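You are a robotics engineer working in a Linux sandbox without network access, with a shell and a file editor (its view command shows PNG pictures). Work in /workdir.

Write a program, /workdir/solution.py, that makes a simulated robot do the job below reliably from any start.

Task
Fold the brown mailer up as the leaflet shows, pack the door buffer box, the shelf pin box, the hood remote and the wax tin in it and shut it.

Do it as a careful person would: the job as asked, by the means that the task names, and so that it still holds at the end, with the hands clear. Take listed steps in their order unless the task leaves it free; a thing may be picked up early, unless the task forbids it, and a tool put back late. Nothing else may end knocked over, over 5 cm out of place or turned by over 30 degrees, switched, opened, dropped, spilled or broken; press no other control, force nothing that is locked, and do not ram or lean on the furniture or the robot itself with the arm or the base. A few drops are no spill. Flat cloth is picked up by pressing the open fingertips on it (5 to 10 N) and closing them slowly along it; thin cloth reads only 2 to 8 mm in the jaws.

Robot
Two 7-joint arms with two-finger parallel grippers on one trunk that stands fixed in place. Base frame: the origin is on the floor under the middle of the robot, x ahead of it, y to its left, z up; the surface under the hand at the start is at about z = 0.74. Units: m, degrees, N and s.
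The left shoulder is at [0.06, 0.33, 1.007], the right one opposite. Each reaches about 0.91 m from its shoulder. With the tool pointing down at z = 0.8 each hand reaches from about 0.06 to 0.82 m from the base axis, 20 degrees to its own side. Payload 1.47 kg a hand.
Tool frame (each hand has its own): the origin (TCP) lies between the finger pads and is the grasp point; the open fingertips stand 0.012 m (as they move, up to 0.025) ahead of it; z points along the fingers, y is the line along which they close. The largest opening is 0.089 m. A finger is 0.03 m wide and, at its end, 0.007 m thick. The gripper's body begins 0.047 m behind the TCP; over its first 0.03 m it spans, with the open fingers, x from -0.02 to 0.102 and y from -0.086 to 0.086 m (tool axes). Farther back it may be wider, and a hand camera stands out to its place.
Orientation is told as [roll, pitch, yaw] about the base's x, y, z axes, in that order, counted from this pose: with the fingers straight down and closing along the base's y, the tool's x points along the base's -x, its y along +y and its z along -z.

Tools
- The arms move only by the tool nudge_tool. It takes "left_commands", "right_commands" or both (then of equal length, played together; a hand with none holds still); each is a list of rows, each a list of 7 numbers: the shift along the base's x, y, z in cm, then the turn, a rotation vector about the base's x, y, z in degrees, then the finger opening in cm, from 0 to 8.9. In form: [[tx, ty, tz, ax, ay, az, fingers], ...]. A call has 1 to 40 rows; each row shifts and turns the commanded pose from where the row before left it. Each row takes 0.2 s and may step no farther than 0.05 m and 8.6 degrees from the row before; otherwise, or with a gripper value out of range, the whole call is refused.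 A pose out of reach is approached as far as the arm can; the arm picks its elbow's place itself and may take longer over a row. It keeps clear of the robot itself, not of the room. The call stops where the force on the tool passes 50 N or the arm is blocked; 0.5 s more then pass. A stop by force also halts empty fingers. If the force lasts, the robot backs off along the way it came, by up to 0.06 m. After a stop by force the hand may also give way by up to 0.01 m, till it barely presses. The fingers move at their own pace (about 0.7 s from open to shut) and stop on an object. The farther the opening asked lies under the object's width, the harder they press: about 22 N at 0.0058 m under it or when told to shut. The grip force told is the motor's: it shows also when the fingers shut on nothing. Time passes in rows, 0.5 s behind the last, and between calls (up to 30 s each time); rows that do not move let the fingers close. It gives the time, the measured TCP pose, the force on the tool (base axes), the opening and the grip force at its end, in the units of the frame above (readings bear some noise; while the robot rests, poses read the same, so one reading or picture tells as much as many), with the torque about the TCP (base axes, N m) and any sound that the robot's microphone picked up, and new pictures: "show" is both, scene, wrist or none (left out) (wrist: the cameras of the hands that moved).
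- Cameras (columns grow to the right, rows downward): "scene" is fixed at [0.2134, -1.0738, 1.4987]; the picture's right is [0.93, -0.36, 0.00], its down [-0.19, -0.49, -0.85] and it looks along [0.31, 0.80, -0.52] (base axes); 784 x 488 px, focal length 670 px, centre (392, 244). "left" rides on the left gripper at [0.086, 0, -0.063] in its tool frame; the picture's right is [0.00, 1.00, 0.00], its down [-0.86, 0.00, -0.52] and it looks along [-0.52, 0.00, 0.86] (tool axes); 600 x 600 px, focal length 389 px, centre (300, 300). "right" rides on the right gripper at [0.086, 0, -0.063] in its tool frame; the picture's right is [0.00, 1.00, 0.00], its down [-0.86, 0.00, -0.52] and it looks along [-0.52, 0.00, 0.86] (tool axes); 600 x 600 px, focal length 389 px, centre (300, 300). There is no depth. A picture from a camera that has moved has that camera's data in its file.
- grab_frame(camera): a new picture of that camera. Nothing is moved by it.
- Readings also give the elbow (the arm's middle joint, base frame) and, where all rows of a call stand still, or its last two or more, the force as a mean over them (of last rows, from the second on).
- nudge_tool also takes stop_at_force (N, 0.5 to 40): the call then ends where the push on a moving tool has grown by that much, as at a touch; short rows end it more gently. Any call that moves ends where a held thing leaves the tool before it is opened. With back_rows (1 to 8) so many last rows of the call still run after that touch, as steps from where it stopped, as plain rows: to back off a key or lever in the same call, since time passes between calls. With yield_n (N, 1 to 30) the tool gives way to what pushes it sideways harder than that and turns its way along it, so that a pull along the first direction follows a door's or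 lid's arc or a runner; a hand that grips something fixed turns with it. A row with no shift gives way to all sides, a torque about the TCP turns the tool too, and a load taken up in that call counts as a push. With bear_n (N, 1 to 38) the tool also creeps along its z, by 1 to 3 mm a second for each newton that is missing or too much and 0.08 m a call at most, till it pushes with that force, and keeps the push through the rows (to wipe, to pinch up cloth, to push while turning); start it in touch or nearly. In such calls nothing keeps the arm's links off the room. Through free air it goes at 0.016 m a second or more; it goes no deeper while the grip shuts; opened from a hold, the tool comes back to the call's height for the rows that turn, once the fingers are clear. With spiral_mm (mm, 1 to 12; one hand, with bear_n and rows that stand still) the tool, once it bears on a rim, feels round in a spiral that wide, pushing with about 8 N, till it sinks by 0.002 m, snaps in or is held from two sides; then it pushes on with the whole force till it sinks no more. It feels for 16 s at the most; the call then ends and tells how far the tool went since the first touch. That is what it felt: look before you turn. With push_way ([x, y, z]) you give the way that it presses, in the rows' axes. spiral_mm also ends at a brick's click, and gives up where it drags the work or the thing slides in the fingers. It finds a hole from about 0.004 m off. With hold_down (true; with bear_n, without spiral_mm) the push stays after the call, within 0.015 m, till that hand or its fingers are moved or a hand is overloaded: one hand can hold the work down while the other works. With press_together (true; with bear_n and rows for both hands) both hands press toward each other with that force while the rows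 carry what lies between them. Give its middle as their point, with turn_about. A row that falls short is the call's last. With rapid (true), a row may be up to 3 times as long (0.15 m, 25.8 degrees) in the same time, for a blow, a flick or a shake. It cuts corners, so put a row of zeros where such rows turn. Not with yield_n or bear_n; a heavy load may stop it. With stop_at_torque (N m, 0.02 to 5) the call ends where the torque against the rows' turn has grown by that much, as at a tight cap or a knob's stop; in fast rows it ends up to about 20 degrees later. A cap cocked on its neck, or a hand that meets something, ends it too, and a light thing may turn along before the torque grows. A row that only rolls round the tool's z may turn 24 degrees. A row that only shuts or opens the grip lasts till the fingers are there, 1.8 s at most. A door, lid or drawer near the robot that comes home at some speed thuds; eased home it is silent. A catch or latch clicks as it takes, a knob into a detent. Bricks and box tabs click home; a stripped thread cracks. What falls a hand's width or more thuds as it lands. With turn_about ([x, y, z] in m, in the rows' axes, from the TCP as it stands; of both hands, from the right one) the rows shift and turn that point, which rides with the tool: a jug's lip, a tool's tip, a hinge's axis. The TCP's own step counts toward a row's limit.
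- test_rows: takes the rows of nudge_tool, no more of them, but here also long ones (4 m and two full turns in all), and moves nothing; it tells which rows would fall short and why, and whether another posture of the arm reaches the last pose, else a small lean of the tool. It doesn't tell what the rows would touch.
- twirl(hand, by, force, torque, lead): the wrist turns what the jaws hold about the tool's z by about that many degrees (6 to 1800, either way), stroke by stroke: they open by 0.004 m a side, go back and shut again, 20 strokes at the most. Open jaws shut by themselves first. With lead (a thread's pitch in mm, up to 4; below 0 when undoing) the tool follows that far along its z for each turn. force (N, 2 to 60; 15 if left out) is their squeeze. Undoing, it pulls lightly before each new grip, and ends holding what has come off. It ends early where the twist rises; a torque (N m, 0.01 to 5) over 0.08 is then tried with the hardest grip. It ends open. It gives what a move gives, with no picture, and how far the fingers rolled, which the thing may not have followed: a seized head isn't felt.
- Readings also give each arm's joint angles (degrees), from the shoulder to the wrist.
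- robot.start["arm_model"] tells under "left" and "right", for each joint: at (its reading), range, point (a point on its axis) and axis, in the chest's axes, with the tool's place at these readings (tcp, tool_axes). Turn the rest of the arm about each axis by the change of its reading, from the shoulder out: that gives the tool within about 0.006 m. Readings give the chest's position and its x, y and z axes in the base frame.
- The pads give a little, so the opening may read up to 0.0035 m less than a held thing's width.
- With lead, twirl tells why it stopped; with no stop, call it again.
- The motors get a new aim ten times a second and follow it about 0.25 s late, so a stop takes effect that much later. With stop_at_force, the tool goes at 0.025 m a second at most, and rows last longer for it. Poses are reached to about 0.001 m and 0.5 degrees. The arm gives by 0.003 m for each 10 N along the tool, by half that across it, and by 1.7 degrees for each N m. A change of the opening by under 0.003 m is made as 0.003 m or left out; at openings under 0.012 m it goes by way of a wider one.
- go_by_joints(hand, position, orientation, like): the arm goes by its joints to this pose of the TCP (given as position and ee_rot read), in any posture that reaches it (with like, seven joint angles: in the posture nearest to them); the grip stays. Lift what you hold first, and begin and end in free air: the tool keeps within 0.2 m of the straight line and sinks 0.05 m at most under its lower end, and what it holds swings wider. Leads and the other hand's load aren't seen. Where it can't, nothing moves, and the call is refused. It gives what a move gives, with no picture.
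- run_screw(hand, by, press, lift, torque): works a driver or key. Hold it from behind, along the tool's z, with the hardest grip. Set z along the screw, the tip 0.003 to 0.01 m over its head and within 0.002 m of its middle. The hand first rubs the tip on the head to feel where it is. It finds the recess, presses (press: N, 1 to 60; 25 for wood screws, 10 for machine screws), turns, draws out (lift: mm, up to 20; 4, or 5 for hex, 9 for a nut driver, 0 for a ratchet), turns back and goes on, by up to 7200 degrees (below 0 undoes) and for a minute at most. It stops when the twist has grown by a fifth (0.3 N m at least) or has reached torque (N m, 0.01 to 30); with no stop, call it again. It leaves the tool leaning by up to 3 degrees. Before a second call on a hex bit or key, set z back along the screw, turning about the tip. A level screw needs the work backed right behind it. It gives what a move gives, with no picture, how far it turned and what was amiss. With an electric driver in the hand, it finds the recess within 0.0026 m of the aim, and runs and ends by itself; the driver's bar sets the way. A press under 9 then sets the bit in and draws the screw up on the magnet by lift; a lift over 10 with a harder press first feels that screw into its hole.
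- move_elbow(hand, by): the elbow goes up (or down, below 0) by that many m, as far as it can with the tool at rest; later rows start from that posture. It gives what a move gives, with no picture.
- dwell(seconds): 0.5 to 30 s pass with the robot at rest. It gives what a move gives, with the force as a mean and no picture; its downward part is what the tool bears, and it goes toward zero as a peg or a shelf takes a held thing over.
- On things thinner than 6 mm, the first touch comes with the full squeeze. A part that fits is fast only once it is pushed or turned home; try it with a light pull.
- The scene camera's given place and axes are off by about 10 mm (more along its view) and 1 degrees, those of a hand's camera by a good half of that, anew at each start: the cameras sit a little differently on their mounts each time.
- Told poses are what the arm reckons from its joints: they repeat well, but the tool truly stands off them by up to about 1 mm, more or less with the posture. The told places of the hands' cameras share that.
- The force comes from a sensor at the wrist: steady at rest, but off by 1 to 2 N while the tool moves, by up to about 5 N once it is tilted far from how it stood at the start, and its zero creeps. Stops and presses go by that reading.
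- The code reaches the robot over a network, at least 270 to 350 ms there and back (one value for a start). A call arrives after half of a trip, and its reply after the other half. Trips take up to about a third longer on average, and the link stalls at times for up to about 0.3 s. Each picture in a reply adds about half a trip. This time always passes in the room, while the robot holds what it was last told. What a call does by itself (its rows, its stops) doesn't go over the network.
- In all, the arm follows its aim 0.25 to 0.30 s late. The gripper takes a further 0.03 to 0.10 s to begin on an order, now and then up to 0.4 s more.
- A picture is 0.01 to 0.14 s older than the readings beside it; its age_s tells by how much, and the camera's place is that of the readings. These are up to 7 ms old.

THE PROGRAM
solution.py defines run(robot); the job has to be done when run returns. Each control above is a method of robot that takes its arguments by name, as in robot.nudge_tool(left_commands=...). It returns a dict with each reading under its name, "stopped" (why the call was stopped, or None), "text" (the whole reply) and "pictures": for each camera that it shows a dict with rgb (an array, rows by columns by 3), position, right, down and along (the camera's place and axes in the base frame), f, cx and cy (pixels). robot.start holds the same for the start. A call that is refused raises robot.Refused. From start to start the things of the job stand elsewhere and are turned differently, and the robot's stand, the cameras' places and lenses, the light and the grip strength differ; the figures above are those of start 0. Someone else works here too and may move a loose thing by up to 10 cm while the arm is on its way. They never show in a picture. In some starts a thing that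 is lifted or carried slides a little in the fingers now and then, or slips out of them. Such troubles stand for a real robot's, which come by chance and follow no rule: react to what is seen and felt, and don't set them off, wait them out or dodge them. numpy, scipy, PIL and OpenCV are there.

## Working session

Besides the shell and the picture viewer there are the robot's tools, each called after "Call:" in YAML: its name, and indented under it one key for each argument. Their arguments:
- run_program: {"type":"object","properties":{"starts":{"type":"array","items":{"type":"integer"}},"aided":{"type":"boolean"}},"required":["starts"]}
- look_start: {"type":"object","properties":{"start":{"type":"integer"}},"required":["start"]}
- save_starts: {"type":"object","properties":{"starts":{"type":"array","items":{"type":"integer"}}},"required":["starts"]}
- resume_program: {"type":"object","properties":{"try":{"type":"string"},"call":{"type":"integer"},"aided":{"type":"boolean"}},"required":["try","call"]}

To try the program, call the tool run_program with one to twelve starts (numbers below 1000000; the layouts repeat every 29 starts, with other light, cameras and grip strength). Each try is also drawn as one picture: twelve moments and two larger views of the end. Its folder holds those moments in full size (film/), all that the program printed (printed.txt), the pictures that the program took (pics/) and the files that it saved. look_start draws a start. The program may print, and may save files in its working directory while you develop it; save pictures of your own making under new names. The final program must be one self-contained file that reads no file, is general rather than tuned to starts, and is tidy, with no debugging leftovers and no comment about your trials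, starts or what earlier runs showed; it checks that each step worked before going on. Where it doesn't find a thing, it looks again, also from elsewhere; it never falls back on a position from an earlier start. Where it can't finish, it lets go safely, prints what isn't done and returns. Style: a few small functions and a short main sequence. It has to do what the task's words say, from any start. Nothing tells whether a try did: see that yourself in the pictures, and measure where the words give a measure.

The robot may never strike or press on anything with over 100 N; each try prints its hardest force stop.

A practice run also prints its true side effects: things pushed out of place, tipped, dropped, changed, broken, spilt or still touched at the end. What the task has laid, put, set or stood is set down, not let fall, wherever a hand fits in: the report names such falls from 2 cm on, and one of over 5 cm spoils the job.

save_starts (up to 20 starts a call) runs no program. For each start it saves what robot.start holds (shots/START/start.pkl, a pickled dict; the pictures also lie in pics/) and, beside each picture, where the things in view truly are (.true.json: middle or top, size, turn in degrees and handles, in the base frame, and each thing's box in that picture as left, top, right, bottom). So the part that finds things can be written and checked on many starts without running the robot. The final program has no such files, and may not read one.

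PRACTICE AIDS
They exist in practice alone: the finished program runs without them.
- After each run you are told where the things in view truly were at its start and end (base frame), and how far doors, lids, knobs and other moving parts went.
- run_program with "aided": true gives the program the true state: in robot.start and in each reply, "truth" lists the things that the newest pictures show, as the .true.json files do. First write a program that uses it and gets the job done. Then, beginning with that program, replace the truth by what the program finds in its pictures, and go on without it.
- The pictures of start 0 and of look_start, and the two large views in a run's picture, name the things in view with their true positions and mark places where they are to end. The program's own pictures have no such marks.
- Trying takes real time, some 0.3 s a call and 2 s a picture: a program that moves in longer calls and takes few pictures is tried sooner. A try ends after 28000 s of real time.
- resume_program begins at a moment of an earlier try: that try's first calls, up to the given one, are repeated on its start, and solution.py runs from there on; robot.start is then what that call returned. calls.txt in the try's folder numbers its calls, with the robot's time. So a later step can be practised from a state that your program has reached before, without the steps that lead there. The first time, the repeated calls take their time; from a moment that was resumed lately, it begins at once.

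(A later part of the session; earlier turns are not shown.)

```bash
cd /workdir; cat src/*.py | cmp - solution.py && cmp solution.py dev/final_v3.py && echo same; wc -l src/*.py
```

```text
same
  231 src/a_geo.py
  323 src/b_see.py
  161 src/c_bot.py
  141 src/d_scene.py
  261 src/e_things.py
  343 src/f_fold.py
  336 src/g_pack.py
 1796 total
```

```bash
cd /workdir; cat src/f_fold.py
```

```text
# ---------------------------------------------------------------- folding the walls

def against(frame, point, side, axes):
    """Shut fingertips beside a point in the card, just touching it from that side."""
    return frame.pose(point + side * (1.5 + 15 * abs(axes[:, 0] @ side) + 7 * abs(axes[:, 1] @ side)), axes)


def come_down(bot, h, pose, height=110):
    """Go over the pose with the fingertips at this height, and down to it."""
    bot.move(h, pose.at_height(height + 25), pose)


def pin_down(bot, h, pose, force=24):
    come_down(bot, h, pose.shifted(15 * UP))
    bot.hold(h, pose, force)


def on_flap(frame, h):
    return frame.pose((0, h * 203, 6), attitude(h * 90, 12, h * 90), 76)


def front_pose(frame, angle, gap=0):
    """The flank of the shut fingers lifts the front wall by its edge, then their tips push on its face."""
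    lean = ramp(angle, [20, 120], [5, 14])
    axes = leaning(-90, [-lean, -ramp(angle, [40, 120], [0, 12])])
    crease, along, below = vec(-59 - gap, -48, 1.5), vec(-cos(angle), 0, sin(angle)), vec(-sin(angle), 0, -cos(angle))
    if angle >= 90 - lean:
        return against(frame, crease + ramp(angle, [78, 130], [49, 46]) * along, below, axes)
    edge = crease + 62 * along + 1.5 * below + (ramp(angle, [0, 4, 20, 45], [0, 1, 1, 0]), 0, 0)
    return frame.pose(edge + axes[:, 2] * ramp(angle, [0, 45], [11, 14]) - 7 * vec(cos(lean), 0, sin(lean)), axes)


def fold_front(bot, scene):
    frame, start = scene.frame, max(scene.folds['front'] - 9, 0)
    park(bot, frame, {LEFT: 0, RIGHT: -90}, width=0)
    pin_down(bot, LEFT, frame.pose((28, -22, 3), attitude(0, 40, 80)), 34)
    first = front_pose(frame, start, 10)
    bot.move(RIGHT, first.shifted(frame.axes @ (0, -80, 0)).at_height(110), first.at_height(90), first)
    bot.move(RIGHT, *[front_pose(frame, a) for a in span(start, 143, 3)], step=4)
    bot.move(RIGHT, *[front_pose(frame, a, 5) for a in span(135, 70, 10)])
    bot.shift(RIGHT, frame.axes @ (-20, -60, 60))
    bot.let_up([LEFT], 60)
    scene.check(any_angle('front', 68))


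def pry(bot, frame, h, edge, crease, normal, axes, force, last):
    """Lift a flat panel by the friction of one pad on its cut edge. Tells whether it came along."""
    def pad(angle, bite, low):
        return frame.pose(crease + rot(axis, angle) @ (edge - crease - bite * normal) + low * UP, axes, 60, normal)

    def push(angle):
        return rot(axis, -angle) @ frame.axes.T @ (bot.force(h) - idle)

    axis = np.cross(edge - crease, UP)
    come_down(bot, h, pad(0, -7, 25), 100)
    idle = bot.force(h)
    low, bite = max(bot.touch(h, pad(0, -7, 0)) - 2, -4.5), 2
    bot.move(h, pad(0, -7, low))
    for _ in range(6):
        low -= push(0)[2] < 2.5
        bot.move(h, pad(0, bite, low), step=1.5)
        missing = force - push(0) @ (normal - 0.6 * UP)
        if missing < 1:
            break
        bite += np.clip(0.8 * missing, 2, 5)
    for angle in range(7, last + 1, 7):
        bite += 0.7 * (angle < 30)
        bot.move(h, *[pad(a, bite, ramp(a, [0, 20], [low, 0.5]))
                      for a in span(angle - 7, angle, 200 / np.linalg.norm(axis))[1:]])
        felt = push(angle) @ normal
        if felt < 1.5:
            break
        bite += np.clip(0.7 * (force - felt), -2, 3)
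    bot.move(h, pad(angle - 4, -10, 0), step=6)
    return felt >= 1.5


def back_pose(frame, angle, gap=None):
    """One open finger behind the right wing leads the lid and the back wall over."""
    axes = leaning(-90, [ramp(angle, [15, 35], [8, 0]), -ramp(angle, [60, 130], [20, 8])])
    gap = -ramp(angle, [8, 12, 30, 45], [0, 3, 3, 0]) if gap is None else gap
    u, z, _ = 167 * level(angle) - ramp(angle, [8, 25], [17, 22]) * level(max(angle, 90))
    return frame.pose((59 + u + gap, -120, 1.5 + z), axes, 76, (1, 0, 0))


def lift_back(bot, scene):
    """Pry the lid off the table by its wing, and push it up as far as the holding hand allows."""
    frame, start = scene.frame, scene.folds['back'] - 2
    park(bot, frame, {LEFT: 90, RIGHT: -108}, width=56)
    pin_down(bot, LEFT, frame.pose((-8, 50, 6), attitude(90, 12, 90), 56))
    if start > 4 or pry(bot, frame, RIGHT, vec(221, -117, 0), vec(59, -117, 0), level(-18),
                        leaning(-108, 6 * level(-18) + 18 * level(-108)), 6, 49):
        start = start if start > 4 else 8
        bot.move(RIGHT, *[back_pose(frame, a, 10) for a in span(start + 27, start, 14)])
        bot.move(RIGHT, back_pose(frame, start, -2), step=6)
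        bot.move(RIGHT, *[back_pose(frame, a) for a in span(start + 2, 82, 2)])
        bot.move(RIGHT, *[back_pose(frame, a) for a in span(75, 30, 8)], step=25)
    bot.shift(RIGHT, frame.axes @ (5, -30, 70))
    bot.let_up([LEFT], 60)
    lying = [{**each, 'floor': 0} for each in any_angle('back', 33)]
    tipped_onto_lid = [{'back': angle, 'floor': angle} for angle in (10, 16, 22)]
    scene.check(lying + tipped_onto_lid, [{'lid': 1}])


def fold_back(bot, scene):
    frame, start = scene.frame, scene.folds['back']
    park(bot, frame, {LEFT: 90, RIGHT: -90}, width=76)
    pin_down(bot, LEFT, on_flap(frame, LEFT))
    first = back_pose(frame, start - 3, 8)
    bot.move(RIGHT, first.shifted(frame.axes @ (0, -60, 70)), first.shifted(50 * UP), first)
    bot.move(RIGHT, *[back_pose(frame, a) for a in span(start, 149, 5)])
    bot.move(RIGHT, *[back_pose(frame, a) for a in span(140, 60, 8)], step=25)
    bot.shift(RIGHT, frame.axes @ (0, -100, 0))
    bot.let_up([LEFT], 60)
    scene.check(any_angle('back', 69), [{'floor': 0}])


def back_ear_pose(frame, s, wall, angle, gap=0):
    """The hand lies low beside the ear, under the wing, and stands up as it comes in."""
    angles, tilt = [20, 45, 70, 90, 115, 140, 165], rot((0, 1, 0), 90 - wall)
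    axes = attitude(s * ramp(angle, angles, [0, 30, 60, 85, 90, 90, 90]),
                    ramp(angle, angles, [45, 42, 36, 24, 16, 16, 22]),
                    s * ramp(angle, angles, [90, 112, 120, 125, 150, 180, 180]))
    behind = level(s * angle)
    point = tilt @ (40 * level(s * (angle + 90)) + ramp(angle, [-15, 20, 70], [32, 22, 14]) * UP)
    return against(frame, point + (59, s * 95, 1.5) + gap * behind, tilt @ behind, axes)


def front_ear_pose(frame, s, wall, angle, gap=0):
    """The upright hand turns with the ear, whose wall first stands up under the push and then leans back."""
    wall = ramp(angle, [0, 25, 70, 100], [wall, 88, 88, 62])
    point = rot((0, 1, 0), wall - 90) @ (ramp(angle, [40, 80, 125, 150], [38, 34, 34, 38]) * level(s * (90 - angle))
                                         + ramp(angle, [80, 100], [56, 18]) * UP)
    u, v, _ = point + (-59, s * 95, 0) + (16.5 + gap) * level(s * (180 - angle))
    return frame.pose((u, v, 25), attitude(-s * angle))


def fold_ears(bot, scene, s):
    frame, folds = scene.frame, scene.folds
    park(bot, frame, {s: 0, -s: -s * 90}, width=0)
    pin_down(bot, -s, on_flap(frame, -s))
    if folds['back ear', s] < 65:
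        pose, start = partial(back_ear_pose, frame, s, folds['back']), folds['back ear', s] - 15
        outside = pose(start, 8).shifted(frame.axes @ (10, s * 70, 60))
        bot.move(s, outside.at_height(110), outside, pose(start, 8))
        bot.move(s, *map(pose, [*span(start, 162, 5), *span(150, 70, 8)]))
        bot.shift(s, frame.axes @ (0, s * 40, 60))
    if folds['front ear', s] < 65:
        pose, start = partial(front_ear_pose, frame, s, folds['front']), folds['front ear', s]
        bot.move(s, bot.aim[s].at_height(110), pose(start, 14).at_height(110), pose(start, 14))
        bot.move(s, *map(pose, [*span(start, 162, 5), *span(150, 70, 8)]))
        bot.shift(s, frame.axes @ (0, s * 20, 90))
    bot.let_up([-s], 60)
    scene.check(any_angle('front', folds['front']), any_angle('back', folds['back']),
                any_angle(('back ear', s), 82), any_angle(('front ear', s), 82))
    if np.linalg.norm(scene.frame.origin - frame.origin) > 10:  # it slid, and a half-folded ear hardly shows
        scene.folds.update({(ear, s): min(scene.folds[ear, s], 20) for ear in ('back ear', 'front ear')})


# ---------------------------------------------------------------- rolling the side walls in

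def flap_point(outer, top, inner, along):
    """How far out from the side's crease, and how high, a point on the inner wall's back lies."""
    return (63.1 * level(outer) + 6.7 * level(top) + along * level(inner) + 1.5 * level(inner - 90))[:2] + (0, 1.5)


def shut_at(frame, s, out, z):
    """Shut fingertips with their inner face this far out from the side's crease."""
    return frame.pose((-8, s * (105.3 + out), z), attitude(180))


def astride(frame, s, out, z, width, lean=0):
    """Open fingers astride the side wall, the inner one this far out from its crease."""
    return frame.pose((-8, s * (98.3 + out), z), attitude(180, lean, s * 90), width, (0, -s, 0))


def raising_pose(frame, s, angle, shut, gap=0):
    """The outer finger's pad, or the shut fingers, wedge the flap up by its end and then push on its back."""
    outer = ramp(angle, [22, 67, 94, 136], [0, 14, 45, 92])
    out, z = flap_point(outer, outer + ramp(angle, [22, 67], [0, 10]), angle, 60.4) - 16.4 * level(max(angle, 77))[:2]
    out += gap + 7 * shut - ramp(angle, [20, 28, 70, 100], [5, 8, 8, 0])
    return frame.pose((-5, s * (98.3 + out), z), attitude(180, 13, s * 90),
                      0 if shut else ramp(angle, [40, 80], [60, 26]), (0, s, 0))


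def push_ears_in(bot, frame, s):
    """A rising side flap jams under the ears of upright walls if they stick out."""
    come_down(bot, s, shut_at(frame, s, 40, 28), 100)
    bot.move(s, shut_at(frame, s, -12, 28), shut_at(frame, s, 40, 28), step=12)


def raise_flap(bot, frame, s, angle):
    """Pry a side flap off the table, unless it is off, and push it over. Tells whether it came along."""
    out, up = level(s * 90), angle > 45
    if angle < 15 and not pry(bot, frame, s, 228.5 * out, 165.5 * out, out, attitude(180, 6, s * 90), 7.5, 63):
        return False
    start = min(angle, 85) if up else 20
    first = raising_pose(frame, s, start, up, 28 if up else 17)
    bot.move(s, first.at_height(bot.aim[s].at[2] - TABLE), first)
    bot.move(s, *[raising_pose(frame, s, a, up) for a in span(start, 136, 4)], step=8)
    back_over = [astride(frame, s, out, 122, bot.aim[s].width) for out in (20, 105)]
    bot.move(s, *back_over, shut_at(frame, s, 90, 79), step=20)
    return True


def rolling_pose(frame, s, angle):
    out, z = flap_point(90, ramp(angle, [185, 215], [155, 180]), angle, ramp(angle, [185, 215, 245], [37, 44, 55]))
    return astride(frame, s, out, z, 2 - out, ramp(angle, [185, 215], [13, 0]))


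def drawing_pose(frame, h, depth, wall, press):
    """Open fingertips on the bevels of two ears, this far from their walls, which stand at this angle."""
    u, z, _ = rot(UP, wall) @ (73.9 - 0.53 * depth, depth, 0)
    tips = (0, h * ramp(wall, [60, 90], [100, 92]), z + 1.5)
    return pressed(h, frame.pose(tips, attitude(h * 90), min(104 + 2 * u, OPEN)), press)


def draw_ears(bot, frame, h, *stations):
    """Bear on two ears and close the fingers. The grip is quicker than the arm, so it is told a row late."""
    top = drawing_pose(frame, h, *stations[0][:2], 0)
    way = [drawing_pose(frame, h, *each) for a, b in zip(stations, stations[1:])
           for each in np.linspace(a, b, int(np.abs(np.subtract(a, b)).sum() / 2))]
    bot.move(h, bot.aim[h].shifted(25 * UP), top.shifted(20 * UP))
    bot.touch(h, top)
    bot.move(h, way[0], *[pose.opened(before.width) for before, pose in zip(way, way[1:])], way[-1])


def see_walls(bot, h, mailer):
    """The mailer as the hand that holds its ears sees it, and the angles of its front and back walls."""
    views = [bot.view(h)]
    for name in ('front', 'back'):
        mailer = choose_folds(views, mailer, any_angle(name, 87, 80))
    mailer, _ = fit_mailer(views, mailer, ['front', 'back'])
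    return mailer, mailer.folds['front'], mailer.folds['back']


def ease_walls(bot, h, mailer):
    """A side wall that rolls in drags the front wall inward and jams on it, unless that starts short of upright:
    rock the hand that holds the ears off it till it does. Tells whether both walls are seen to stand right."""
    for _ in range(6):
        mailer, front, back = see_walls(bot, h, mailer)
        if front < 87.3 or back < 84:
            return min(front, back) >= 84
        rock, aim = min(0.55 * (front - 86), 2.5), bot.aim[h]
        eased = aim.rocked(rot(mailer.frame.axes[:, 1], rock)).shifted(mailer.frame.axes @ (-1.5, 0, 0.12 * rock))
        bot.move(h, eased.opened(aim.width + 3), step=1.5)
    return False


def stand_walls_up(bot, scene, h):
    """Draw the front and back walls in by their ears, shifting toward one that lags: a side wall only rolls in
    between upright ones. Tells whether they are seen to be held so."""
    draw_ears(bot, scene.frame, h, (44, 54, 2), (44, 84, 3))
    (mailer, _, _), shift = see_walls(bot, h, scene.mailer), -0.5
    for _ in range(4):
        draw_ears(bot, Frame(*mailer.frame.world((shift, 0, 0))[:2], mailer.frame.yaw), h,
                  (33, 66, 3), (38, 88, 4.5), (43, 92, 4.5))
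        mailer, front, back = see_walls(bot, h, mailer)
        if ease_walls(bot, h, mailer):
            return True
        shift += np.clip((front - back) / 4, -2, 2)
    return False


def iron_top(bot, frame, s):
    """Push the flap upright, crease its top over the ears and open the fingers astride it.
    Tells whether the top came down flat."""
    bot.move(s, shut_at(frame, s, 90, 79))
    bot.move(s, *[shut_at(frame, s, *at) for at in ((-2, 79), (-8, 75), (-14, 70), (-16, 66))], step=5)
    bot.move(s, pressed(s, shut_at(frame, s, -19, 66), 11), step=3)
    flat = 60 < frame.local(bot.tip(s))[2] < 67.5
    bot.move(s, shut_at(frame, s, -15, 65), step=6)
    if flat:
        bot.move(s, astride(frame, s, -30, 70, 70), astride(frame, s, -30, 69, 70, 13), step=6, turn=4)
    return flat


def catch_flap(bot, frame, s):
    """Stand a flap that has been rolled before up again, between the open fingers."""
    above, *way = [frame.pose((-8, s * (98.3 + out), z), attitude(180, 20, s * 90), 80, (0, s, 0))
                   for out, z in ((65, 110), (65, 40), (30, 50), (2, 54))]
    bot.move(s, above)
    return bot.move(s, *way, step=8)


def roll_in(bot, frame, s):
    """Lead the inner wall down, squeeze it to the outer one, draw its tabs into their slots and press them home.
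    Tells whether they clicked."""
    clicks = bot.clicks
    bot.move(s, *[rolling_pose(frame, s, a) for a in span(185, 245, 6)], step=6, turn=4)
    bot.move(s, *[astride(frame, s, out, 14.5, width) for out, width in ((-18, 20), (-12, 14), (-3, 0))], step=3)
    thickness, squeezing = bot.grip(s, 0), bot.aim[s]
    if thickness < 11:
        bot.move(s, pressed(s, squeezing, 10), step=2)
        bot.move(s, pressed(s, squeezing, 3), step=3)
    bot.grip(s, thickness + 35)
    bot.shift(s, 112 * UP)
    if thickness < 11:
        bot.grip(s, 0)
        bot.move(s, shut_at(frame, s, -10, 80))
        bot.move(s, shut_at(frame, s, -10, 67), step=4)
        bot.move(s, pressed(s, shut_at(frame, s, -10, 66), 20), step=4)
        bot.move(s, pressed(s, bot.aim[s], np.clip((38 - bot.force(s)[2]) / 1.4, 0, 9)), step=4)
        bot.let_up([s], 60)
    return bot.clicks > clicks


def flap_angle(scene, s):
    return sum(scene.folds[name, s] for name in ('outer', 'top', 'inner'))


def roll_till_it_clicks(bot, scene, s, second):
    return roll_in(bot, scene.frame, s) or any(
        (second or ease_walls(bot, -s, scene.mailer)) and catch_flap(bot, scene.frame, s)
        and roll_in(bot, scene.frame, s) for _ in range(2))


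def fold_side(bot, scene, s):
    """The other hand holds the floor and then the other ears; or, once it is there, the other side wall."""
    def shaped(outer, top, inner):
        return {**{name: folds[name] for name in ('front', 'back')},
                ('outer', s): outer, ('top', s): top, ('inner', s): inner}

    frame, folds, second = scene.frame, scene.folds, flap_angle(scene, -s) > 250
    rolled_before, sprung = folds['inner', s] > 45, shaped(48, 45, 61)
    home = {**shaped(90, 90, 90), 'front': 90, 'back': 90, ('front ear', s): 89, ('back ear', s): 89}
    choices = [sprung, home] if rolled_before else [
        shaped(*each) for each in ((45, 10, 22), (50, 35, 22), (15, 5, 30), (0, 0, 22), (0, 0, 0))]
    park(bot, frame, {s: 180, -s: -s * 90}, width=30)
    pin_down(bot, -s, frame.pose((-6, -s * 95, 66), attitude(-s * 90)) if second
             else frame.pose((0, -s * 35, 6), attitude(-s * 90, 24, -s * 90), 30))
    if folds['front'] > 75 and folds['outer', s] < 22:
        push_ears_in(bot, frame, s)
    if folds['outer', s] > 30 or raise_flap(bot, frame, s, flap_angle(scene, s)):
        if not second:
            bot.let_up([-s], 90)
        if (second or stand_walls_up(bot, scene, -s)) and (catch_flap if rolled_before else iron_top)(bot, frame, s):
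            choices = [home] if roll_till_it_clicks(bot, scene, s, second) else [sprung, home]
    bot.let_up([s], 60)
    bot.let_up([-s], 50)
    scene.check(choices)
```

```bash
cd /workdir; cat src/g_pack.py
```

```text
# ---------------------------------------------------------------- packing

# In the order of packing: where the hand has room to set a thing down, and where it is pushed to from there.
# The places leave the walls free for the lid's wings and tuck flap.
STOWAGE = {'hood remote': (vec(-5, 26, 0), vec(-5, 61, 0)), 'door buffer box': (vec(-5, -25, 0), vec(-5, -55, 0)),
           'shelf pin box': (vec(4, 4, 0), vec(34, 4, 0)), 'wax tin': (vec(-21, 4, 0), vec(-21, 4, 0))}
WALLS = vec(57.5, 90, 0)  # of the box, inside
HINGE = vec(59, 0, 64.5)  # of the lid


def inside(u, v=0):
    """The hand's attitude with its fingertips at this place in the box: leaning clear of the lid and the walls."""
    return leaning(180, [ramp(u, [-5, 4, 35], [0, -5, -18]), ramp(v, [-70, -45, 45, 70], [14, 0, 0, -14])])


def hold_box(bot, scene, h):
    """Press on a side wall, one fingertip lying across it, while the other hand sees that the box stays put."""
    def place():
        views = [bot.view(-h)]
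        return fit_mailer(views, slide_mailer(views, scene.mailer))[0].frame.world([-WALLS, WALLS])

    for _ in range(3):
        frame, before = scene.frame, place()
        pose = frame.pose((-28, h * 106, 61), attitude(h * 90, 10, h * 90), 36)
        park(bot, frame, {h: h * 90}, width=36)
        bot.move(h, pose.shifted(frame.axes @ (-20, h * 40, 66)), pose.shifted(15 * UP))
        bot.move(h, pose, step=5)
        bot.bear(h, 28)
        if abs(place() - before).max() < 4.5:
            return frame
        bot.let_up([h], 50)
        scene.check()
    raise Failed('the box does not stay put')


def check_lid(scene, expected):
    """Measure the lid, its wings and its tuck flap."""
    angles = {**scene.folds, **expected}
    scene.check(*[any_angle(name, angles[name]) for name in ('lid', ('wing', LEFT), ('wing', RIGHT))],
                any_angle('tuck', angles['tuck'] or 1, least=-28))


def lid_point(lid, tuck, along, out=0):
    """A point on the tuck flap (on the lid, where `along` is below 0), `out` off the card's middle."""
    def way(angle):
        return vec(-sin(angle), 0, cos(angle))

    angle = lid + tuck * (along > 0)
    return HINGE + 115 * way(lid) + along * way(angle) + out * way(angle - 90)


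def stand_lid_up(bot, scene):
    """Bend a lid that leans over the box back, far enough for it to spring upright."""
    def pose(lid):
        return against(frame, lid_point(lid, 0, -25) + (0, 55, 0), level(180), attitude(180, 30, 155))

    frame, start = hold_box(bot, scene, RIGHT), scene.folds['lid']
    clear = pose(start + 16)
    way_in = [clear.shifted(frame.axes @ (-45, v, 0)) for v in (120, 0)]
    park(bot, frame, {LEFT: 180}, 160, 0)
    bot.move(LEFT, *way_in, clear)
    bot.move(LEFT, pose(0), pose(-9 - 0.8 * start), clear, step=8)
    bot.move(LEFT, *way_in[::-1])
    bot.let_up([RIGHT], 50)
    check_lid(scene, {'lid': 1})


def keep_lid_up(bot, scene):
    until(lambda: scene.folds['lid'] < 8, partial(stand_lid_up, bot, scene), 'standing the lid upright')


def push_home(bot, frame, h, thing):
    """Push the thing along the box's floor with the fingertips, from where it was set down to its place."""
    def behind(at, gap):
        reach, width = (thing.length / 2 + 15, 20) if way[0] else (thing.width / 2 + 12, 0)
        return frame.pose(at - way * (reach + gap) + 8 * UP, inside(spot[0]), width)

    spot, place = STOWAGE[thing.name]
    way = np.sign(place - spot)
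    if way.any():
        bot.move(h, behind(spot, 6).shifted(28 * UP))
        if bot.move(h, behind(spot, 6), step=10, stop_at_force=8):
            bot.move(h, behind(place, 0), behind(place, 8), step=8, stop_at_force=8)


def look_in(bot, scene, h):
    """See from above where the things in the box lie now. Gives the pictures."""
    over = scene.frame.pose((22, 0, 258), attitude(180), OPEN)
    bot.travel({h: [bot.aim[h].at_height(max(bot.aim[h].at[2] - TABLE, 260)), over]})
    views = [bot.view(h)]
    scene.check()
    for thing in scene.packed:
        found = search_thing(thing.name, views, around(thing.frame, 75, 3), thing.floor, 0.4)
        scene.things[thing.name] = found if found and scene.in_box(found) else thing
    return views


def find_packed(bot, scene, h, name, floor):
    """See where the thing is that the hand has left; `floor` tells where it was set down."""
    likely = None
    if abs(scene.frame.local(bot.aim[h].at)[1]) < LANE - 30:
        thing = search_thing(name, look_in(bot, scene, h), around(scene.frame, 120, 3), floor or 3, 0.35)
        likely = thing if thing and scene.in_box(thing) else None
    if likely and floor:
        scene.things[name] = likely
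    else:
        scene.search(name, likely)


def set_in(bot, frame, h, goal):
    """Carry what the hand holds round the lid and over the wall, and lower it to the goal; where that fails,
    stand it on the table again. Tells whether it stands in the box."""
    lifted, high = bot.aim[h].shifted(32 * UP), goal.at[2] - TABLE + 76
    beside = [lifted._replace(at=frame.world((u, h * LANE, lifted.at[2] - TABLE)), axes=axes)
              for u, axes in ((frame.local(lifted.at)[0], lifted.axes), (-10, goal.axes))]
    over = [beside[1].at_height(high), goal.shifted(frame.axes @ (-10, 0, 76)), goal.at_height(high)]
    if bot.move(h, lifted) and bot.travel({h: beside}) and bot.move(h, *over) and holds(bot, h):
        if lower(bot, h, goal) < 22:
            return True
    if holds(bot, h):
        bot.move(h, bot.aim[h].at_height(high), over[0], beside[1])
        lower(bot, h, beside[1].shifted(-32 * UP))
    return False


def carry_in(bot, scene, name):
    """Beside the pin box's ends there is no room for fingers: they stop over its neighbours and let it slide out."""
    frame, spot, no_room = scene.frame, STOWAGE[name][0], name == 'shelf pin box'
    height = 6 if abs(spot[1]) < 10 else 3
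    h, thing = pick(bot, scene, name, height)
    if reach_of(h, thing.frame.origin) > FAR:
        return put_aside(bot, scene, h, thing, work_zone(frame, frame))
    goal = frame.pose(spot + (26 if no_room else height + 3) * UP, inside(spot[0]), thing.width)
    taken = any(np.linalg.norm(frame.local(each.frame.origin) - spot) < 35 for each in scene.packed)
    floor = set_in(bot, frame, h, goal.opened(bot.aim[h].width)) * (20 if taken else 3)
    bot.grip(h, thing.width + 5)
    if floor == 3:
        bot.shift(h, (13 if no_room else 30) * UP)
        push_home(bot, frame, h, thing)
    bot.move(h, *[bot.aim[h].shifted(frame.axes @ by) for by in ((-5, 0, 45), (-15, 0, 130))])
    find_packed(bot, scene, h, name, floor)


def astray(scene):
    """The things in the box that lie where the lid's flaps come down, or where things that follow are to go."""
    def wrong(thing):
        corners = scene.frame.local(thing.frame.world(thing.corners))
        off = abs(corners - STOWAGE[thing.name][1]).max(0) - thing.corners[0]
        return (corners[:, 0].min() < -52 or abs(corners[:, 1]).max() > 85.5
                or len(scene.packed) < len(STOWAGE) and (off[0] > 10 or off[1] > 7))

    return [thing.name for thing in scene.packed if wrong(thing)]


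def put_right(bot, scene, name):
    """Slide a thing in the box to its place by way of the wall there, which squares it. The hand on the other side
    holds the box, so a thing that has to cross the middle only goes that far at a time."""
    def pose(at):
        axes = leaning(180, [-18, h * ramp(h * at[1], [-10, 45, 75], [20, 0, -14])])
        return on_top(thing, frame.axes @ axes, frame.axes @ (at - start + (12, -h * 6, 0)))

    keep_lid_up(bot, scene)
    (spot, place), v = STOWAGE[name], scene.frame.local(scene.things[name].frame.origin)[1]
    h = LEFT if (v if abs(v) > 10 else place[1]) > 0 else RIGHT
    frame, thing = hold_box(bot, scene, -h), scene.things[name]
    start, way = frame.local(thing.frame.origin), np.sign(place - spot)
    stops = [place + way * (WALLS - abs(place) - thing.corners[0] + 4), place + way * 4]
    park(bot, frame, {h: 180}, 160, 0)
    slide(bot, h, *map(pose, [start] + (stops if h * place[1] > -10 else [place * (1, 0, 0)])))
    bot.let_up([-h], 50)
    find_packed(bot, scene, h, name, 3)


def tidy_up(bot, scene):
    for _ in range(4):
        if astray(scene):
            put_right(bot, scene, astray(scene)[0])


def pack(bot, scene, name):
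    until(lambda: scene.things[name].floor, partial(carry_in, bot, scene, name), f'packing the {name}', 6)
    tidy_up(bot, scene)


# ---------------------------------------------------------------- shutting the lid

def wing_pose(frame, s, angle, gap=0):
    angles, tilt = [0, 90, 130, 165], rot((0, 1, 0), ramp(angle, [0, 15, 90, 160], [0, -8, 0, 7]))
    axes = leaning(180, [ramp(angle, angles, [0, 0, -8, -18]), s * ramp(angle, angles, [24, 25, 22, 8])])
    behind = tilt @ level(s * angle)
    point = tilt @ (55 * UP + 40 * level(s * (angle + 90))) + HINGE + (0, s * 86.5, 0)
    return against(frame, point + gap * behind, behind, axes)


def fold_wing(bot, scene, s):
    frame, start = hold_box(bot, scene, -s), scene.folds['wing', s]
    first = wing_pose(frame, s, start, 14)
    park(bot, frame, {s: 180}, width=0)
    bot.move(s, first.shifted(frame.axes @ (-60, s * 90, 30)), first.shifted(frame.axes @ (5, s * 70, 15)), first)
    if bot.move(s, *[wing_pose(frame, s, a) for a in span(start, 163, 5)], step=12, stop_at_force=12):
        bot.move(s, *[wing_pose(frame, s, a) for a in span(155, 70, 8)])
    bot.shift(s, frame.axes @ (-20, s * 60, 20))
    bot.let_up([-s], 50)
    check_lid(scene, {('wing', s): 86})


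def fork_pose(frame, angle, width=6, up=0):
    return frame.pose(lid_point(0, angle, 26 + up) + (0, 60, 0), rot((0, 1, 0), -angle) @ attitude(-90, 4, 90), width)


def crease_tuck(bot, scene):
    """Take the tuck flap between the fingers and twist it over."""
    frame, start = hold_box(bot, scene, RIGHT), scene.folds['tuck']
    park(bot, frame, {LEFT: -90}, width=24)
    bot.move(LEFT, bot.aim[LEFT].at_height(290), fork_pose(frame, start, 24, 45), fork_pose(frame, start, 24))
    bot.grip(LEFT, 6)
    bot.move(LEFT, *[fork_pose(frame, a) for a in (*span(start, 105, 5), *span(100, 55, 6))])
    bot.move(LEFT, fork_pose(frame, 55, 20), fork_pose(frame, 55, 20, 55))
    bot.move(LEFT, frame.pose((-40, 120, 275), attitude(-90), 20))
    bot.let_up([RIGHT], 50)
    check_lid(scene, {'tuck': 52})


def fold_flaps(bot, scene):
    """Fold the wings and the tuck flap in, and again whichever of them springs back."""
    def left_to_do():
        wings = [partial(fold_wing, s=s) for s in (RIGHT, LEFT) if scene.folds['wing', s] < 66]
        return wings + [crease_tuck] * bool(scene.folds['tuck'] < 40)

    until(lambda: not left_to_do(), lambda: (keep_lid_up(bot, scene), left_to_do()[0](bot, scene)),
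          'folding the wings and the tuck flap', 7)


def between(frame, front, back):
    """The left hand's two fingertips at these points."""
    apart = back - front
    return frame.pose((front + back) / 2 + (0, 45, 0), attitude(90, azimuth_of(apart[::2]), 180), np.linalg.norm(apart))


def bending_pose(frame, lid, tuck, back_off=0):
    """One finger behind the lid, the other drawing the tuck flap toward it."""
    front = lid_point(0, tuck, ramp(tuck, [80, 100], [36, 41]), ramp(tuck, [55, 90], [5, 1.5])) + back_off * UP
    return between(frame, *[HINGE + rot((0, 1, 0), -lid) @ (each - HINGE) for each in (front, vec(63, 0, front[2]))])


def leading_pose(frame, lid):
    tuck, on_tuck, on_lid = (ramp(lid, [0, 30, 60, 68, 74], each) for each in (
        [117, 117, 116, 114, 113], [41, 37, 35, 32, 28], [18, 35, 44, 46, 46]))
    return between(frame, lid_point(lid, tuck, on_tuck, 1.5), lid_point(lid, 0, -on_lid, 1.5))


def pushing_pose(frame, lid):
    back = lid_point(lid, 0, -46, 1.5)
    return between(frame, back - (68, 0, 0), back)


def lead_lid_down(bot, scene):
    """Lead the lid down with its tuck flap drawn in, and let the flap go behind the front wall."""
    frame, start = hold_box(bot, scene, RIGHT), scene.folds['lid']
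    park(bot, frame, {LEFT: 90}, 290)
    bot.move(LEFT, *[bending_pose(frame, start, 55, gap) for gap in (45, 25)])
    bot.move(LEFT, *[bending_pose(frame, start, a) for a in span(55, 117, 5)], step=10)
    bot.move(LEFT, *[leading_pose(frame, a) for a in span(start, 74, 3)], step=8, turn=4)
    bot.move(LEFT, pushing_pose(frame, 74), step=5, turn=4)
    bot.move(LEFT, *[pushing_pose(frame, a) for a in span(74, 90, 3)])
    bot.move(LEFT, bot.aim[LEFT].shifted(10 * UP), bot.aim[LEFT].shifted(70 * UP), step=10)
    bot.let_up([RIGHT], 50)
    check_lid(scene, {'lid': 88, 'tuck': 90})


def shut_lid(bot, scene):
    fold_flaps(bot, scene)
    look_in(bot, scene, LEFT)
    tidy_up(bot, scene)
    lead_lid_down(bot, scene)


def press_lid(bot, scene):
    """Press on the lid's front with shut fingertips. Their height tells that it is home, a look that it stays."""
    pose = scene.frame.pose((-40, 0, 61), attitude(90))
    bot.travel({LEFT: [pose.shifted(120 * UP), pose.shifted(45 * UP)]})
    bot.move(LEFT, pose, step=4, stop_at_force=20)
    height = scene.frame.local(bot.tip(LEFT))[2]
    bot.let_up([LEFT], 70)
    check_lid(scene, {'lid': 88})
    scene.shut = height < 67 and scene.folds['lid'] > 78


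# ---------------------------------------------------------------- the job

def the_steps(bot, scene):
    """In the leaflet's order: what is to be done, how it is seen to be done, and how it is done."""
    def bent(angle, *names):
        return lambda: all(scene.folds[name] > angle for name in names)

    def with_room(action, *side):
        return lambda: (clear_away(bot, scene, scene.frame), action(bot, scene, *side))

    yield 'bringing the blank to the edge', partial(in_place, scene), partial(drag, bot, scene), 9
    yield 'folding the front wall', bent(55, 'front'), with_room(fold_front), 3
    yield 'lifting the lid', bent(22, 'back'), with_room(lift_back), 4
    yield 'folding the back wall', bent(55, 'back'), with_room(fold_back), 3
    for s in (RIGHT, LEFT):
        yield f'folding the {NAME[s]} ears', bent(62, ('back ear', s), ('front ear', s)), with_room(fold_ears, s), 3
    for s in (RIGHT, LEFT):
        yield f'rolling the {NAME[s]} wall in', lambda s=s: flap_angle(scene, s) > 250, with_room(fold_side, s), 4
    yield 'standing the lid upright', lambda: scene.folds['lid'] < 4, partial(stand_lid_up, bot, scene), 3
    for name in STOWAGE:
        yield f'packing the {name}', lambda name=name: scene.things[name].floor, partial(pack, bot, scene, name), 2
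    yield 'shutting the lid', bent(70, 'lid'), partial(shut_lid, bot, scene), 3
    yield 'pressing the lid home', lambda: scene.shut, partial(press_lid, bot, scene), 3


def let_go(bot):
    """Set down whatever a hand holds, and take both hands up."""
    for h in BOTH:
        if bot.aim[h].width and holds(bot, h):
            lower(bot, h, bot.aim[h].at_height(28))
            bot.grip(h, bot.pose(h).width + 8)
    bot.let_up(BOTH, 80)


def run(robot):
    bot, steps = Bot(robot), [('the whole job',)]
    try:
        steps = list(the_steps(bot, Scene(bot)))
        while steps:
            what, done, action, tries = steps[0]
            until(done, action, what, tries)
            steps.pop(0)
        print('The mailer is folded, packed and shut.')
    except (Failed, robot.Refused) as trouble:
        print(f'Stopped: {trouble}. Not done:', ', '.join(step[0] for step in steps))
        let_go(bot)
```

```bash
cd /workdir; cat src/c_bot.py src/d_scene.py
```

```text
# ---------------------------------------------------------------- the robot

def shoulder(h):
    return vec(60, 330 * h, 1007)


def outward(h, point):
    return level(azimuth_of(point - shoulder(h)))


def fill_in(poses, step, turn):
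    """The poses after the first, with more between them where they lie too far apart for a row."""
    path = []
    for a, b in zip(poses, poses[1:]):
        twist = turn_of(b.axes @ a.axes.T)
        count = max(1, int(np.ceil(max(np.linalg.norm(b.at - a.at) / step, np.linalg.norm(twist) / turn) - 1e-6)))
        path += [Pose(a.at + (b.at - a.at) * k, Rotation.from_rotvec(twist * k, degrees=True).as_matrix() @ a.axes,
                      a.width + (b.width - a.width) * k) for k in np.arange(1, count + 1) / count]
    return path


def row(a, b):
    return np.r_[(b.at - a.at) / 10, turn_of(b.axes @ a.axes.T), np.clip(b.width, 0, OPEN) / 10].tolist()


def swing(h, start, goal):
    """The way between two poses on which the wrist rolls the way round that it can."""
    rolls, leans = (np.array(part) for part in zip(*[(roll_of(h, p.axes), lean_of(p.axes)) for p in (start, goal)]))
    return [Pose(start.at + (goal.at - start.at) * k, leaning(-h * (rolls @ (1 - k, k)), (1 - k, k) @ leans),
                 goal.width) for k in np.linspace(0, 1, int(np.ptp(rolls) / 90) + 2)[1:]]


class Bot:
    """The robot in mm, with the pose that each hand was last told."""

    def __init__(self, robot):
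        self.robot, self.reply = robot, robot.start
        self.cameras = {h: Camera() for h in BOTH}
        self.aim = {h: self.pose(h) for h in BOTH}
        self.bearing = {}  # the force of a hand that holds the work down
        self.clicks = 0

    def read(self, h, name):
        return np.array(self.reply[f'{NAME[h]}_{name}'])

    def pose(self, h):
        axes = Rotation.from_euler('xyz', self.read(h, 'ee_rot'), degrees=True).as_matrix() @ TOOL_DOWN
        return Pose(self.read(h, 'position') * 1000, axes, min(float(self.read(h, 'width')) * 1000, OPEN))

    def force(self, h):
        return self.read(h, 'contact_force')

    def tip(self, h):
        at, axes, width = self.pose(h)
        return at + axes[:, 2] * tip_length(width)

    def aim_here(self, h):
        self.aim[h] = self.pose(h).opened(self.aim[h].width)

    def fell_short(self, h):
        pose, aim = self.pose(h), self.aim[h]
        return (np.linalg.norm(pose.at - aim.at) > 5 + np.linalg.norm(self.force(h))
                or np.linalg.norm(turn_of(pose.axes @ aim.axes.T)) > 4)

    def move_both(self, ways, step=35, turn=7, **options):
        """Lead each hand through its poses. Tells whether they got to the end."""
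        paths = {h: fill_in([self.aim[h], *way], step, turn) for h, way in ways.items()}
        count = max(map(len, paths.values()))
        self.bearing = {h: force for h, force in self.bearing.items() if h not in ways}
        for first in range(0, count, 40):
            rows = {}
            for h, path in paths.items():
                poses = [self.aim[h]] + [path[min(i, len(path) - 1)] for i in range(first, min(first + 40, count))]
                rows[NAME[h] + '_commands'], self.aim[h] = list(map(row, poses, poses[1:])), poses[-1]
            self.reply = self.robot.nudge_tool(**rows, **options)
            self.clicks += 'click' in self.reply['text']
            short = [h for h in paths if self.reply['stopped'] or 'bear_n' not in options and self.fell_short(h)]
            for h in paths if 'bear_n' in options else short:
                self.aim_here(h)
            if short:
                self.bear_again()
                return False
        return True

    def move(self, h, *way, **options):
        return self.move_both({h: way}, **options)

    def shift(self, h, by, **options):
        return self.move(h, self.aim[h].shifted(by), **options)

    def grip(self, h, width):
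        self.move(h, self.aim[h].opened(width))
        return self.pose(h).width

    def travel(self, stops):
        """Take each hand through free air by way of its stops. Tells whether they got there."""
        ways = {h: [pose for a, b in zip([self.aim[h], *way], way) for pose in swing(h, a, b)]
                for h, way in stops.items()}
        arrived = self.move_both(ways, turn=8.4)
        for h in stops:
            if np.linalg.norm(self.pose(h).at - self.aim[h].at) > 1.8:  # the robot has dropped a part of some move
                self.aim_here(h)
        return arrived

    def jump(self, h, pose):
        """Go to the pose by the joints, with the elbow high and well away from the other arm."""
        angles = Rotation.from_matrix(pose.axes @ TOOL_DOWN).as_euler('xyz', degrees=True)
        like = [5, -10, 0, 110, 0, 75, 10 - roll_of(h, pose.axes)]
        try:
            self.reply = self.robot.go_by_joints(hand=NAME[h], position=(pose.at / 1000).tolist(),
                                                 orientation=angles.tolist(), like=like)
            self.aim_here(h)
        except self.robot.Refused:
            self.travel({h: [pose]})

    def view(self, h):
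        return View(self.robot.grab_frame(camera=NAME[h])['pictures'][NAME[h]], self.cameras[h])

    def touch(self, h, pose):
        """Lower the hand past the pose till it touches. Tells how high above the pose that was."""
        self.move(h, pose.shifted(6 * UP))
        self.move(h, pose.shifted(-8 * UP), step=1.5, stop_at_force=2.5)
        return self.pose(h).at[2] - pose.at[2]

    def bear(self, h, force):
        """Press down and keep pressing, making up for the way the arm gives outward."""
        give = 0.33 * force * outward(h, self.aim[h].at)
        self.move(h, *[self.aim[h].shifted(-k * give) for k in (0, 0.2, 0.5, 0.75, 0.9, 1, 1, 1, 1, 1)],
                  bear_n=force, hold_down=True, push_way=[0, 0, -1])
        self.bearing[h] = force

    def bear_again(self):
        """A hard stop of one hand makes the other give up its hold."""
        for h, force in list(self.bearing.items()):
            if self.force(h)[2] < force / 2:
                self.aim_here(h)
                self.bear(h, force)

    def hold(self, h, pose, force):
        self.touch(h, pose)
        self.bear(h, force)

    def let_up(self, hands, height):
        """Ease off what the hands press on, and lift them."""
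        goals, ways = {h: self.pose(h).opened(self.aim[h].width).shifted(height * UP) for h in hands}, {}
        for h in hands:
            ease = max(self.force(h)[2], 0) * (0.33 * outward(h, self.aim[h].at) + UP / 1.5)
            ways[h] = [self.aim[h].shifted(k * ease) for k in (0.25, 0.5, 0.75, 1, 1)]
        self.move_both(ways)
        for _ in range(3):
            for h in hands:
                self.aim_here(h)
            if self.move_both({h: [goal] for h, goal in goals.items()}, step=12):
                return


def pressed(h, pose, depth):
    """The aim that presses down at the pose, making up for the way the arm gives outward."""
    return pose.shifted(-depth * (UP + 0.45 * outward(h, pose.at)))


# ---------------------------------------------------------------- keeping track

# Where the right hand looks from: its fingertips, its camera's azimuth and its lean toward that.
SURVEY = [((395, -230, 410), 165, 12), ((620, -170, 280), 0, 0), ((560, -114, 305), -90, 0)]
OTHER_LOOKS = [((560, -420, 300), -90, 0), ((640, -300, 300), 180, 0), ((480, -380, 280), 0, 0)]


def look_poses(look):
    (x, y, z), camera, lean = look
    return {h: BASE.pose((x, -h * y, z), attitude(-h * camera, lean, -h * camera), OPEN) for h in BOTH}


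def both_views(bot):
    """Pictures from both hands, which are in free air. An elbow that has wandered off is brought back first."""
    for h in BOTH:
        if abs(bot.read(h, 'joint angles')[2]) > 20:
            bot.jump(h, bot.aim[h])
    return [bot.view(h) for h in BOTH]


def views_from(bot, poses):
    high = {h: bot.aim[h].at_height(max(bot.aim[h].at[2] - TABLE, 260)) for h in poses}
    bot.travel({h: [high[h], pose] for h, pose in poses.items()})
    return both_views(bot)


def park(bot, frame, cameras, height=130, width=None):
    """Take the hands up and out beside the mailer, and turn their cameras to these azimuths there."""
    stops = {}
    for h, camera in cameras.items():
        aim = bot.aim[h]
        goal = Pose(frame.world((-15, h * 255, height)), frame.axes @ attitude(camera),
                    aim.width if width is None else width)
        risen = aim.at_height(max(aim.at[2] - TABLE, 130))
        stops[h] = [risen, risen._replace(at=vec(*goal.at[:2], risen.at[2]),
                                          axes=attitude(-h * roll_of(h, aim.axes))), goal]
    bot.travel(stops)


def any_angle(name, expected, most=110, least=0):
    """Choices for a crease: the expected angle first."""
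    return [{name: angle} for angle in (expected, *range(least, most + 1, 8))]


class Scene:
    """What is known of the table, the mailer and the things."""

    def __init__(self, bot):
        self.bot = bot
        for h, pose in look_poses(SURVEY[0]).items():
            bot.grip(h, OPEN)
            bot.jump(h, pose)
        views = []
        for look in SURVEY + OTHER_LOOKS:
            views += views_from(bot, look_poses(look))
            if len(views) >= 2 * len(SURVEY):
                self.mailer, seen = fit_mailer(views, search_mailer(views, {}), calibrate=True,
                                               reaches=(24, 16, 10, 6, 4, 3, 3))
                self.things = {name: search_thing(name, views, DESK) for name in KINDS}
                if seen > 0.5 and all(self.things.values()):
                    break
        else:
            raise Failed('the mailer and the four things were not all found')
        bare = bare_table(views)
        self.edge = near_edge(bare)
        covered = sum(DESK.footprint(each) for each in (self.mailer, *self.things.values()))
        self.table = bare | (distance_from(covered) < 25) & (self.edge.local(DESK.points)[..., 0] > 0)
        self.goal, self.shut = work_place(self), False

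    @property
    def frame(self):
        return self.mailer.frame

    @property
    def folds(self):
        return self.mailer.folds

    @property
    def is_box(self):
        return self.folds['outer', LEFT] > 80

    @property
    def packed(self):
        return [thing for thing in self.things.values() if thing.floor]

    def check(self, *choices):
        """Look at the mailer from both sides; measure its place, and its creases among these choices."""
        height = 340 if self.is_box else 250
        for turn in (0, 45, -45):
            beside = Frame(*self.frame.world(MIDDLE / 2)[:2], self.edge.yaw)
            park(self.bot, beside, {h: h * (90 + turn) for h in BOTH}, height, OPEN)
            views = both_views(self.bot)
            mailer = Mailer(self.frame, {**self.folds, **{k: v for each in choices for k, v in each[0].items()}})
            for _ in range(3):
                for each in choices:
                    mailer = choose_folds(views, mailer, each)
                loose = [name for name, angle in mailer.folds.items() if angle]
                mailer, seen = fit_mailer(views, slide_mailer(views, mailer), loose)
            if seen > 0.4:
                for thing in self.packed:
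                    thing.frame = Frame(*mailer.frame.world(self.frame.local(thing.frame.origin))[:2],
                                        thing.frame.yaw + mailer.frame.yaw - self.frame.yaw)
                self.mailer = mailer
                return seen
        raise Failed('the mailer is not as it should be')

    def in_box(self, thing):
        u, v, _ = self.frame.local(thing.frame.origin)
        return abs(u) < 50 and abs(v) < 85 and self.is_box

    def search(self, name, likely=None):
        """Look for a thing from one place after another; a faint match counts only if there is no other."""
        for look in SURVEY[::-1] + OTHER_LOOKS:
            views = views_from(self.bot, look_poses(look))
            for other, thing in self.things.items():
                if other != name and not thing.floor:
                    self.things[other] = search_thing(other, views, around(thing.frame, 180, 3)) or thing
            thing = search_thing(name, views, DESK)
            if thing:
                likely = Thing(name, thing.frame, 3 * self.in_box(thing))
                break
        if likely is None:
            raise Failed(f'the {name} was not found')
        self.things[name] = likely
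        self.check()


def distance_from(mask):
    return cv2.distanceTransform(np.uint8(mask == 0), cv2.DIST_L2, 5) * DESK.step


def until(done, step, what, tries=3):
    """Repeat the step till it is seen to be done."""
    for _ in range(tries):
        if done():
            return
        step()
    if not done():
        raise Failed(f'{what} did not work')
```

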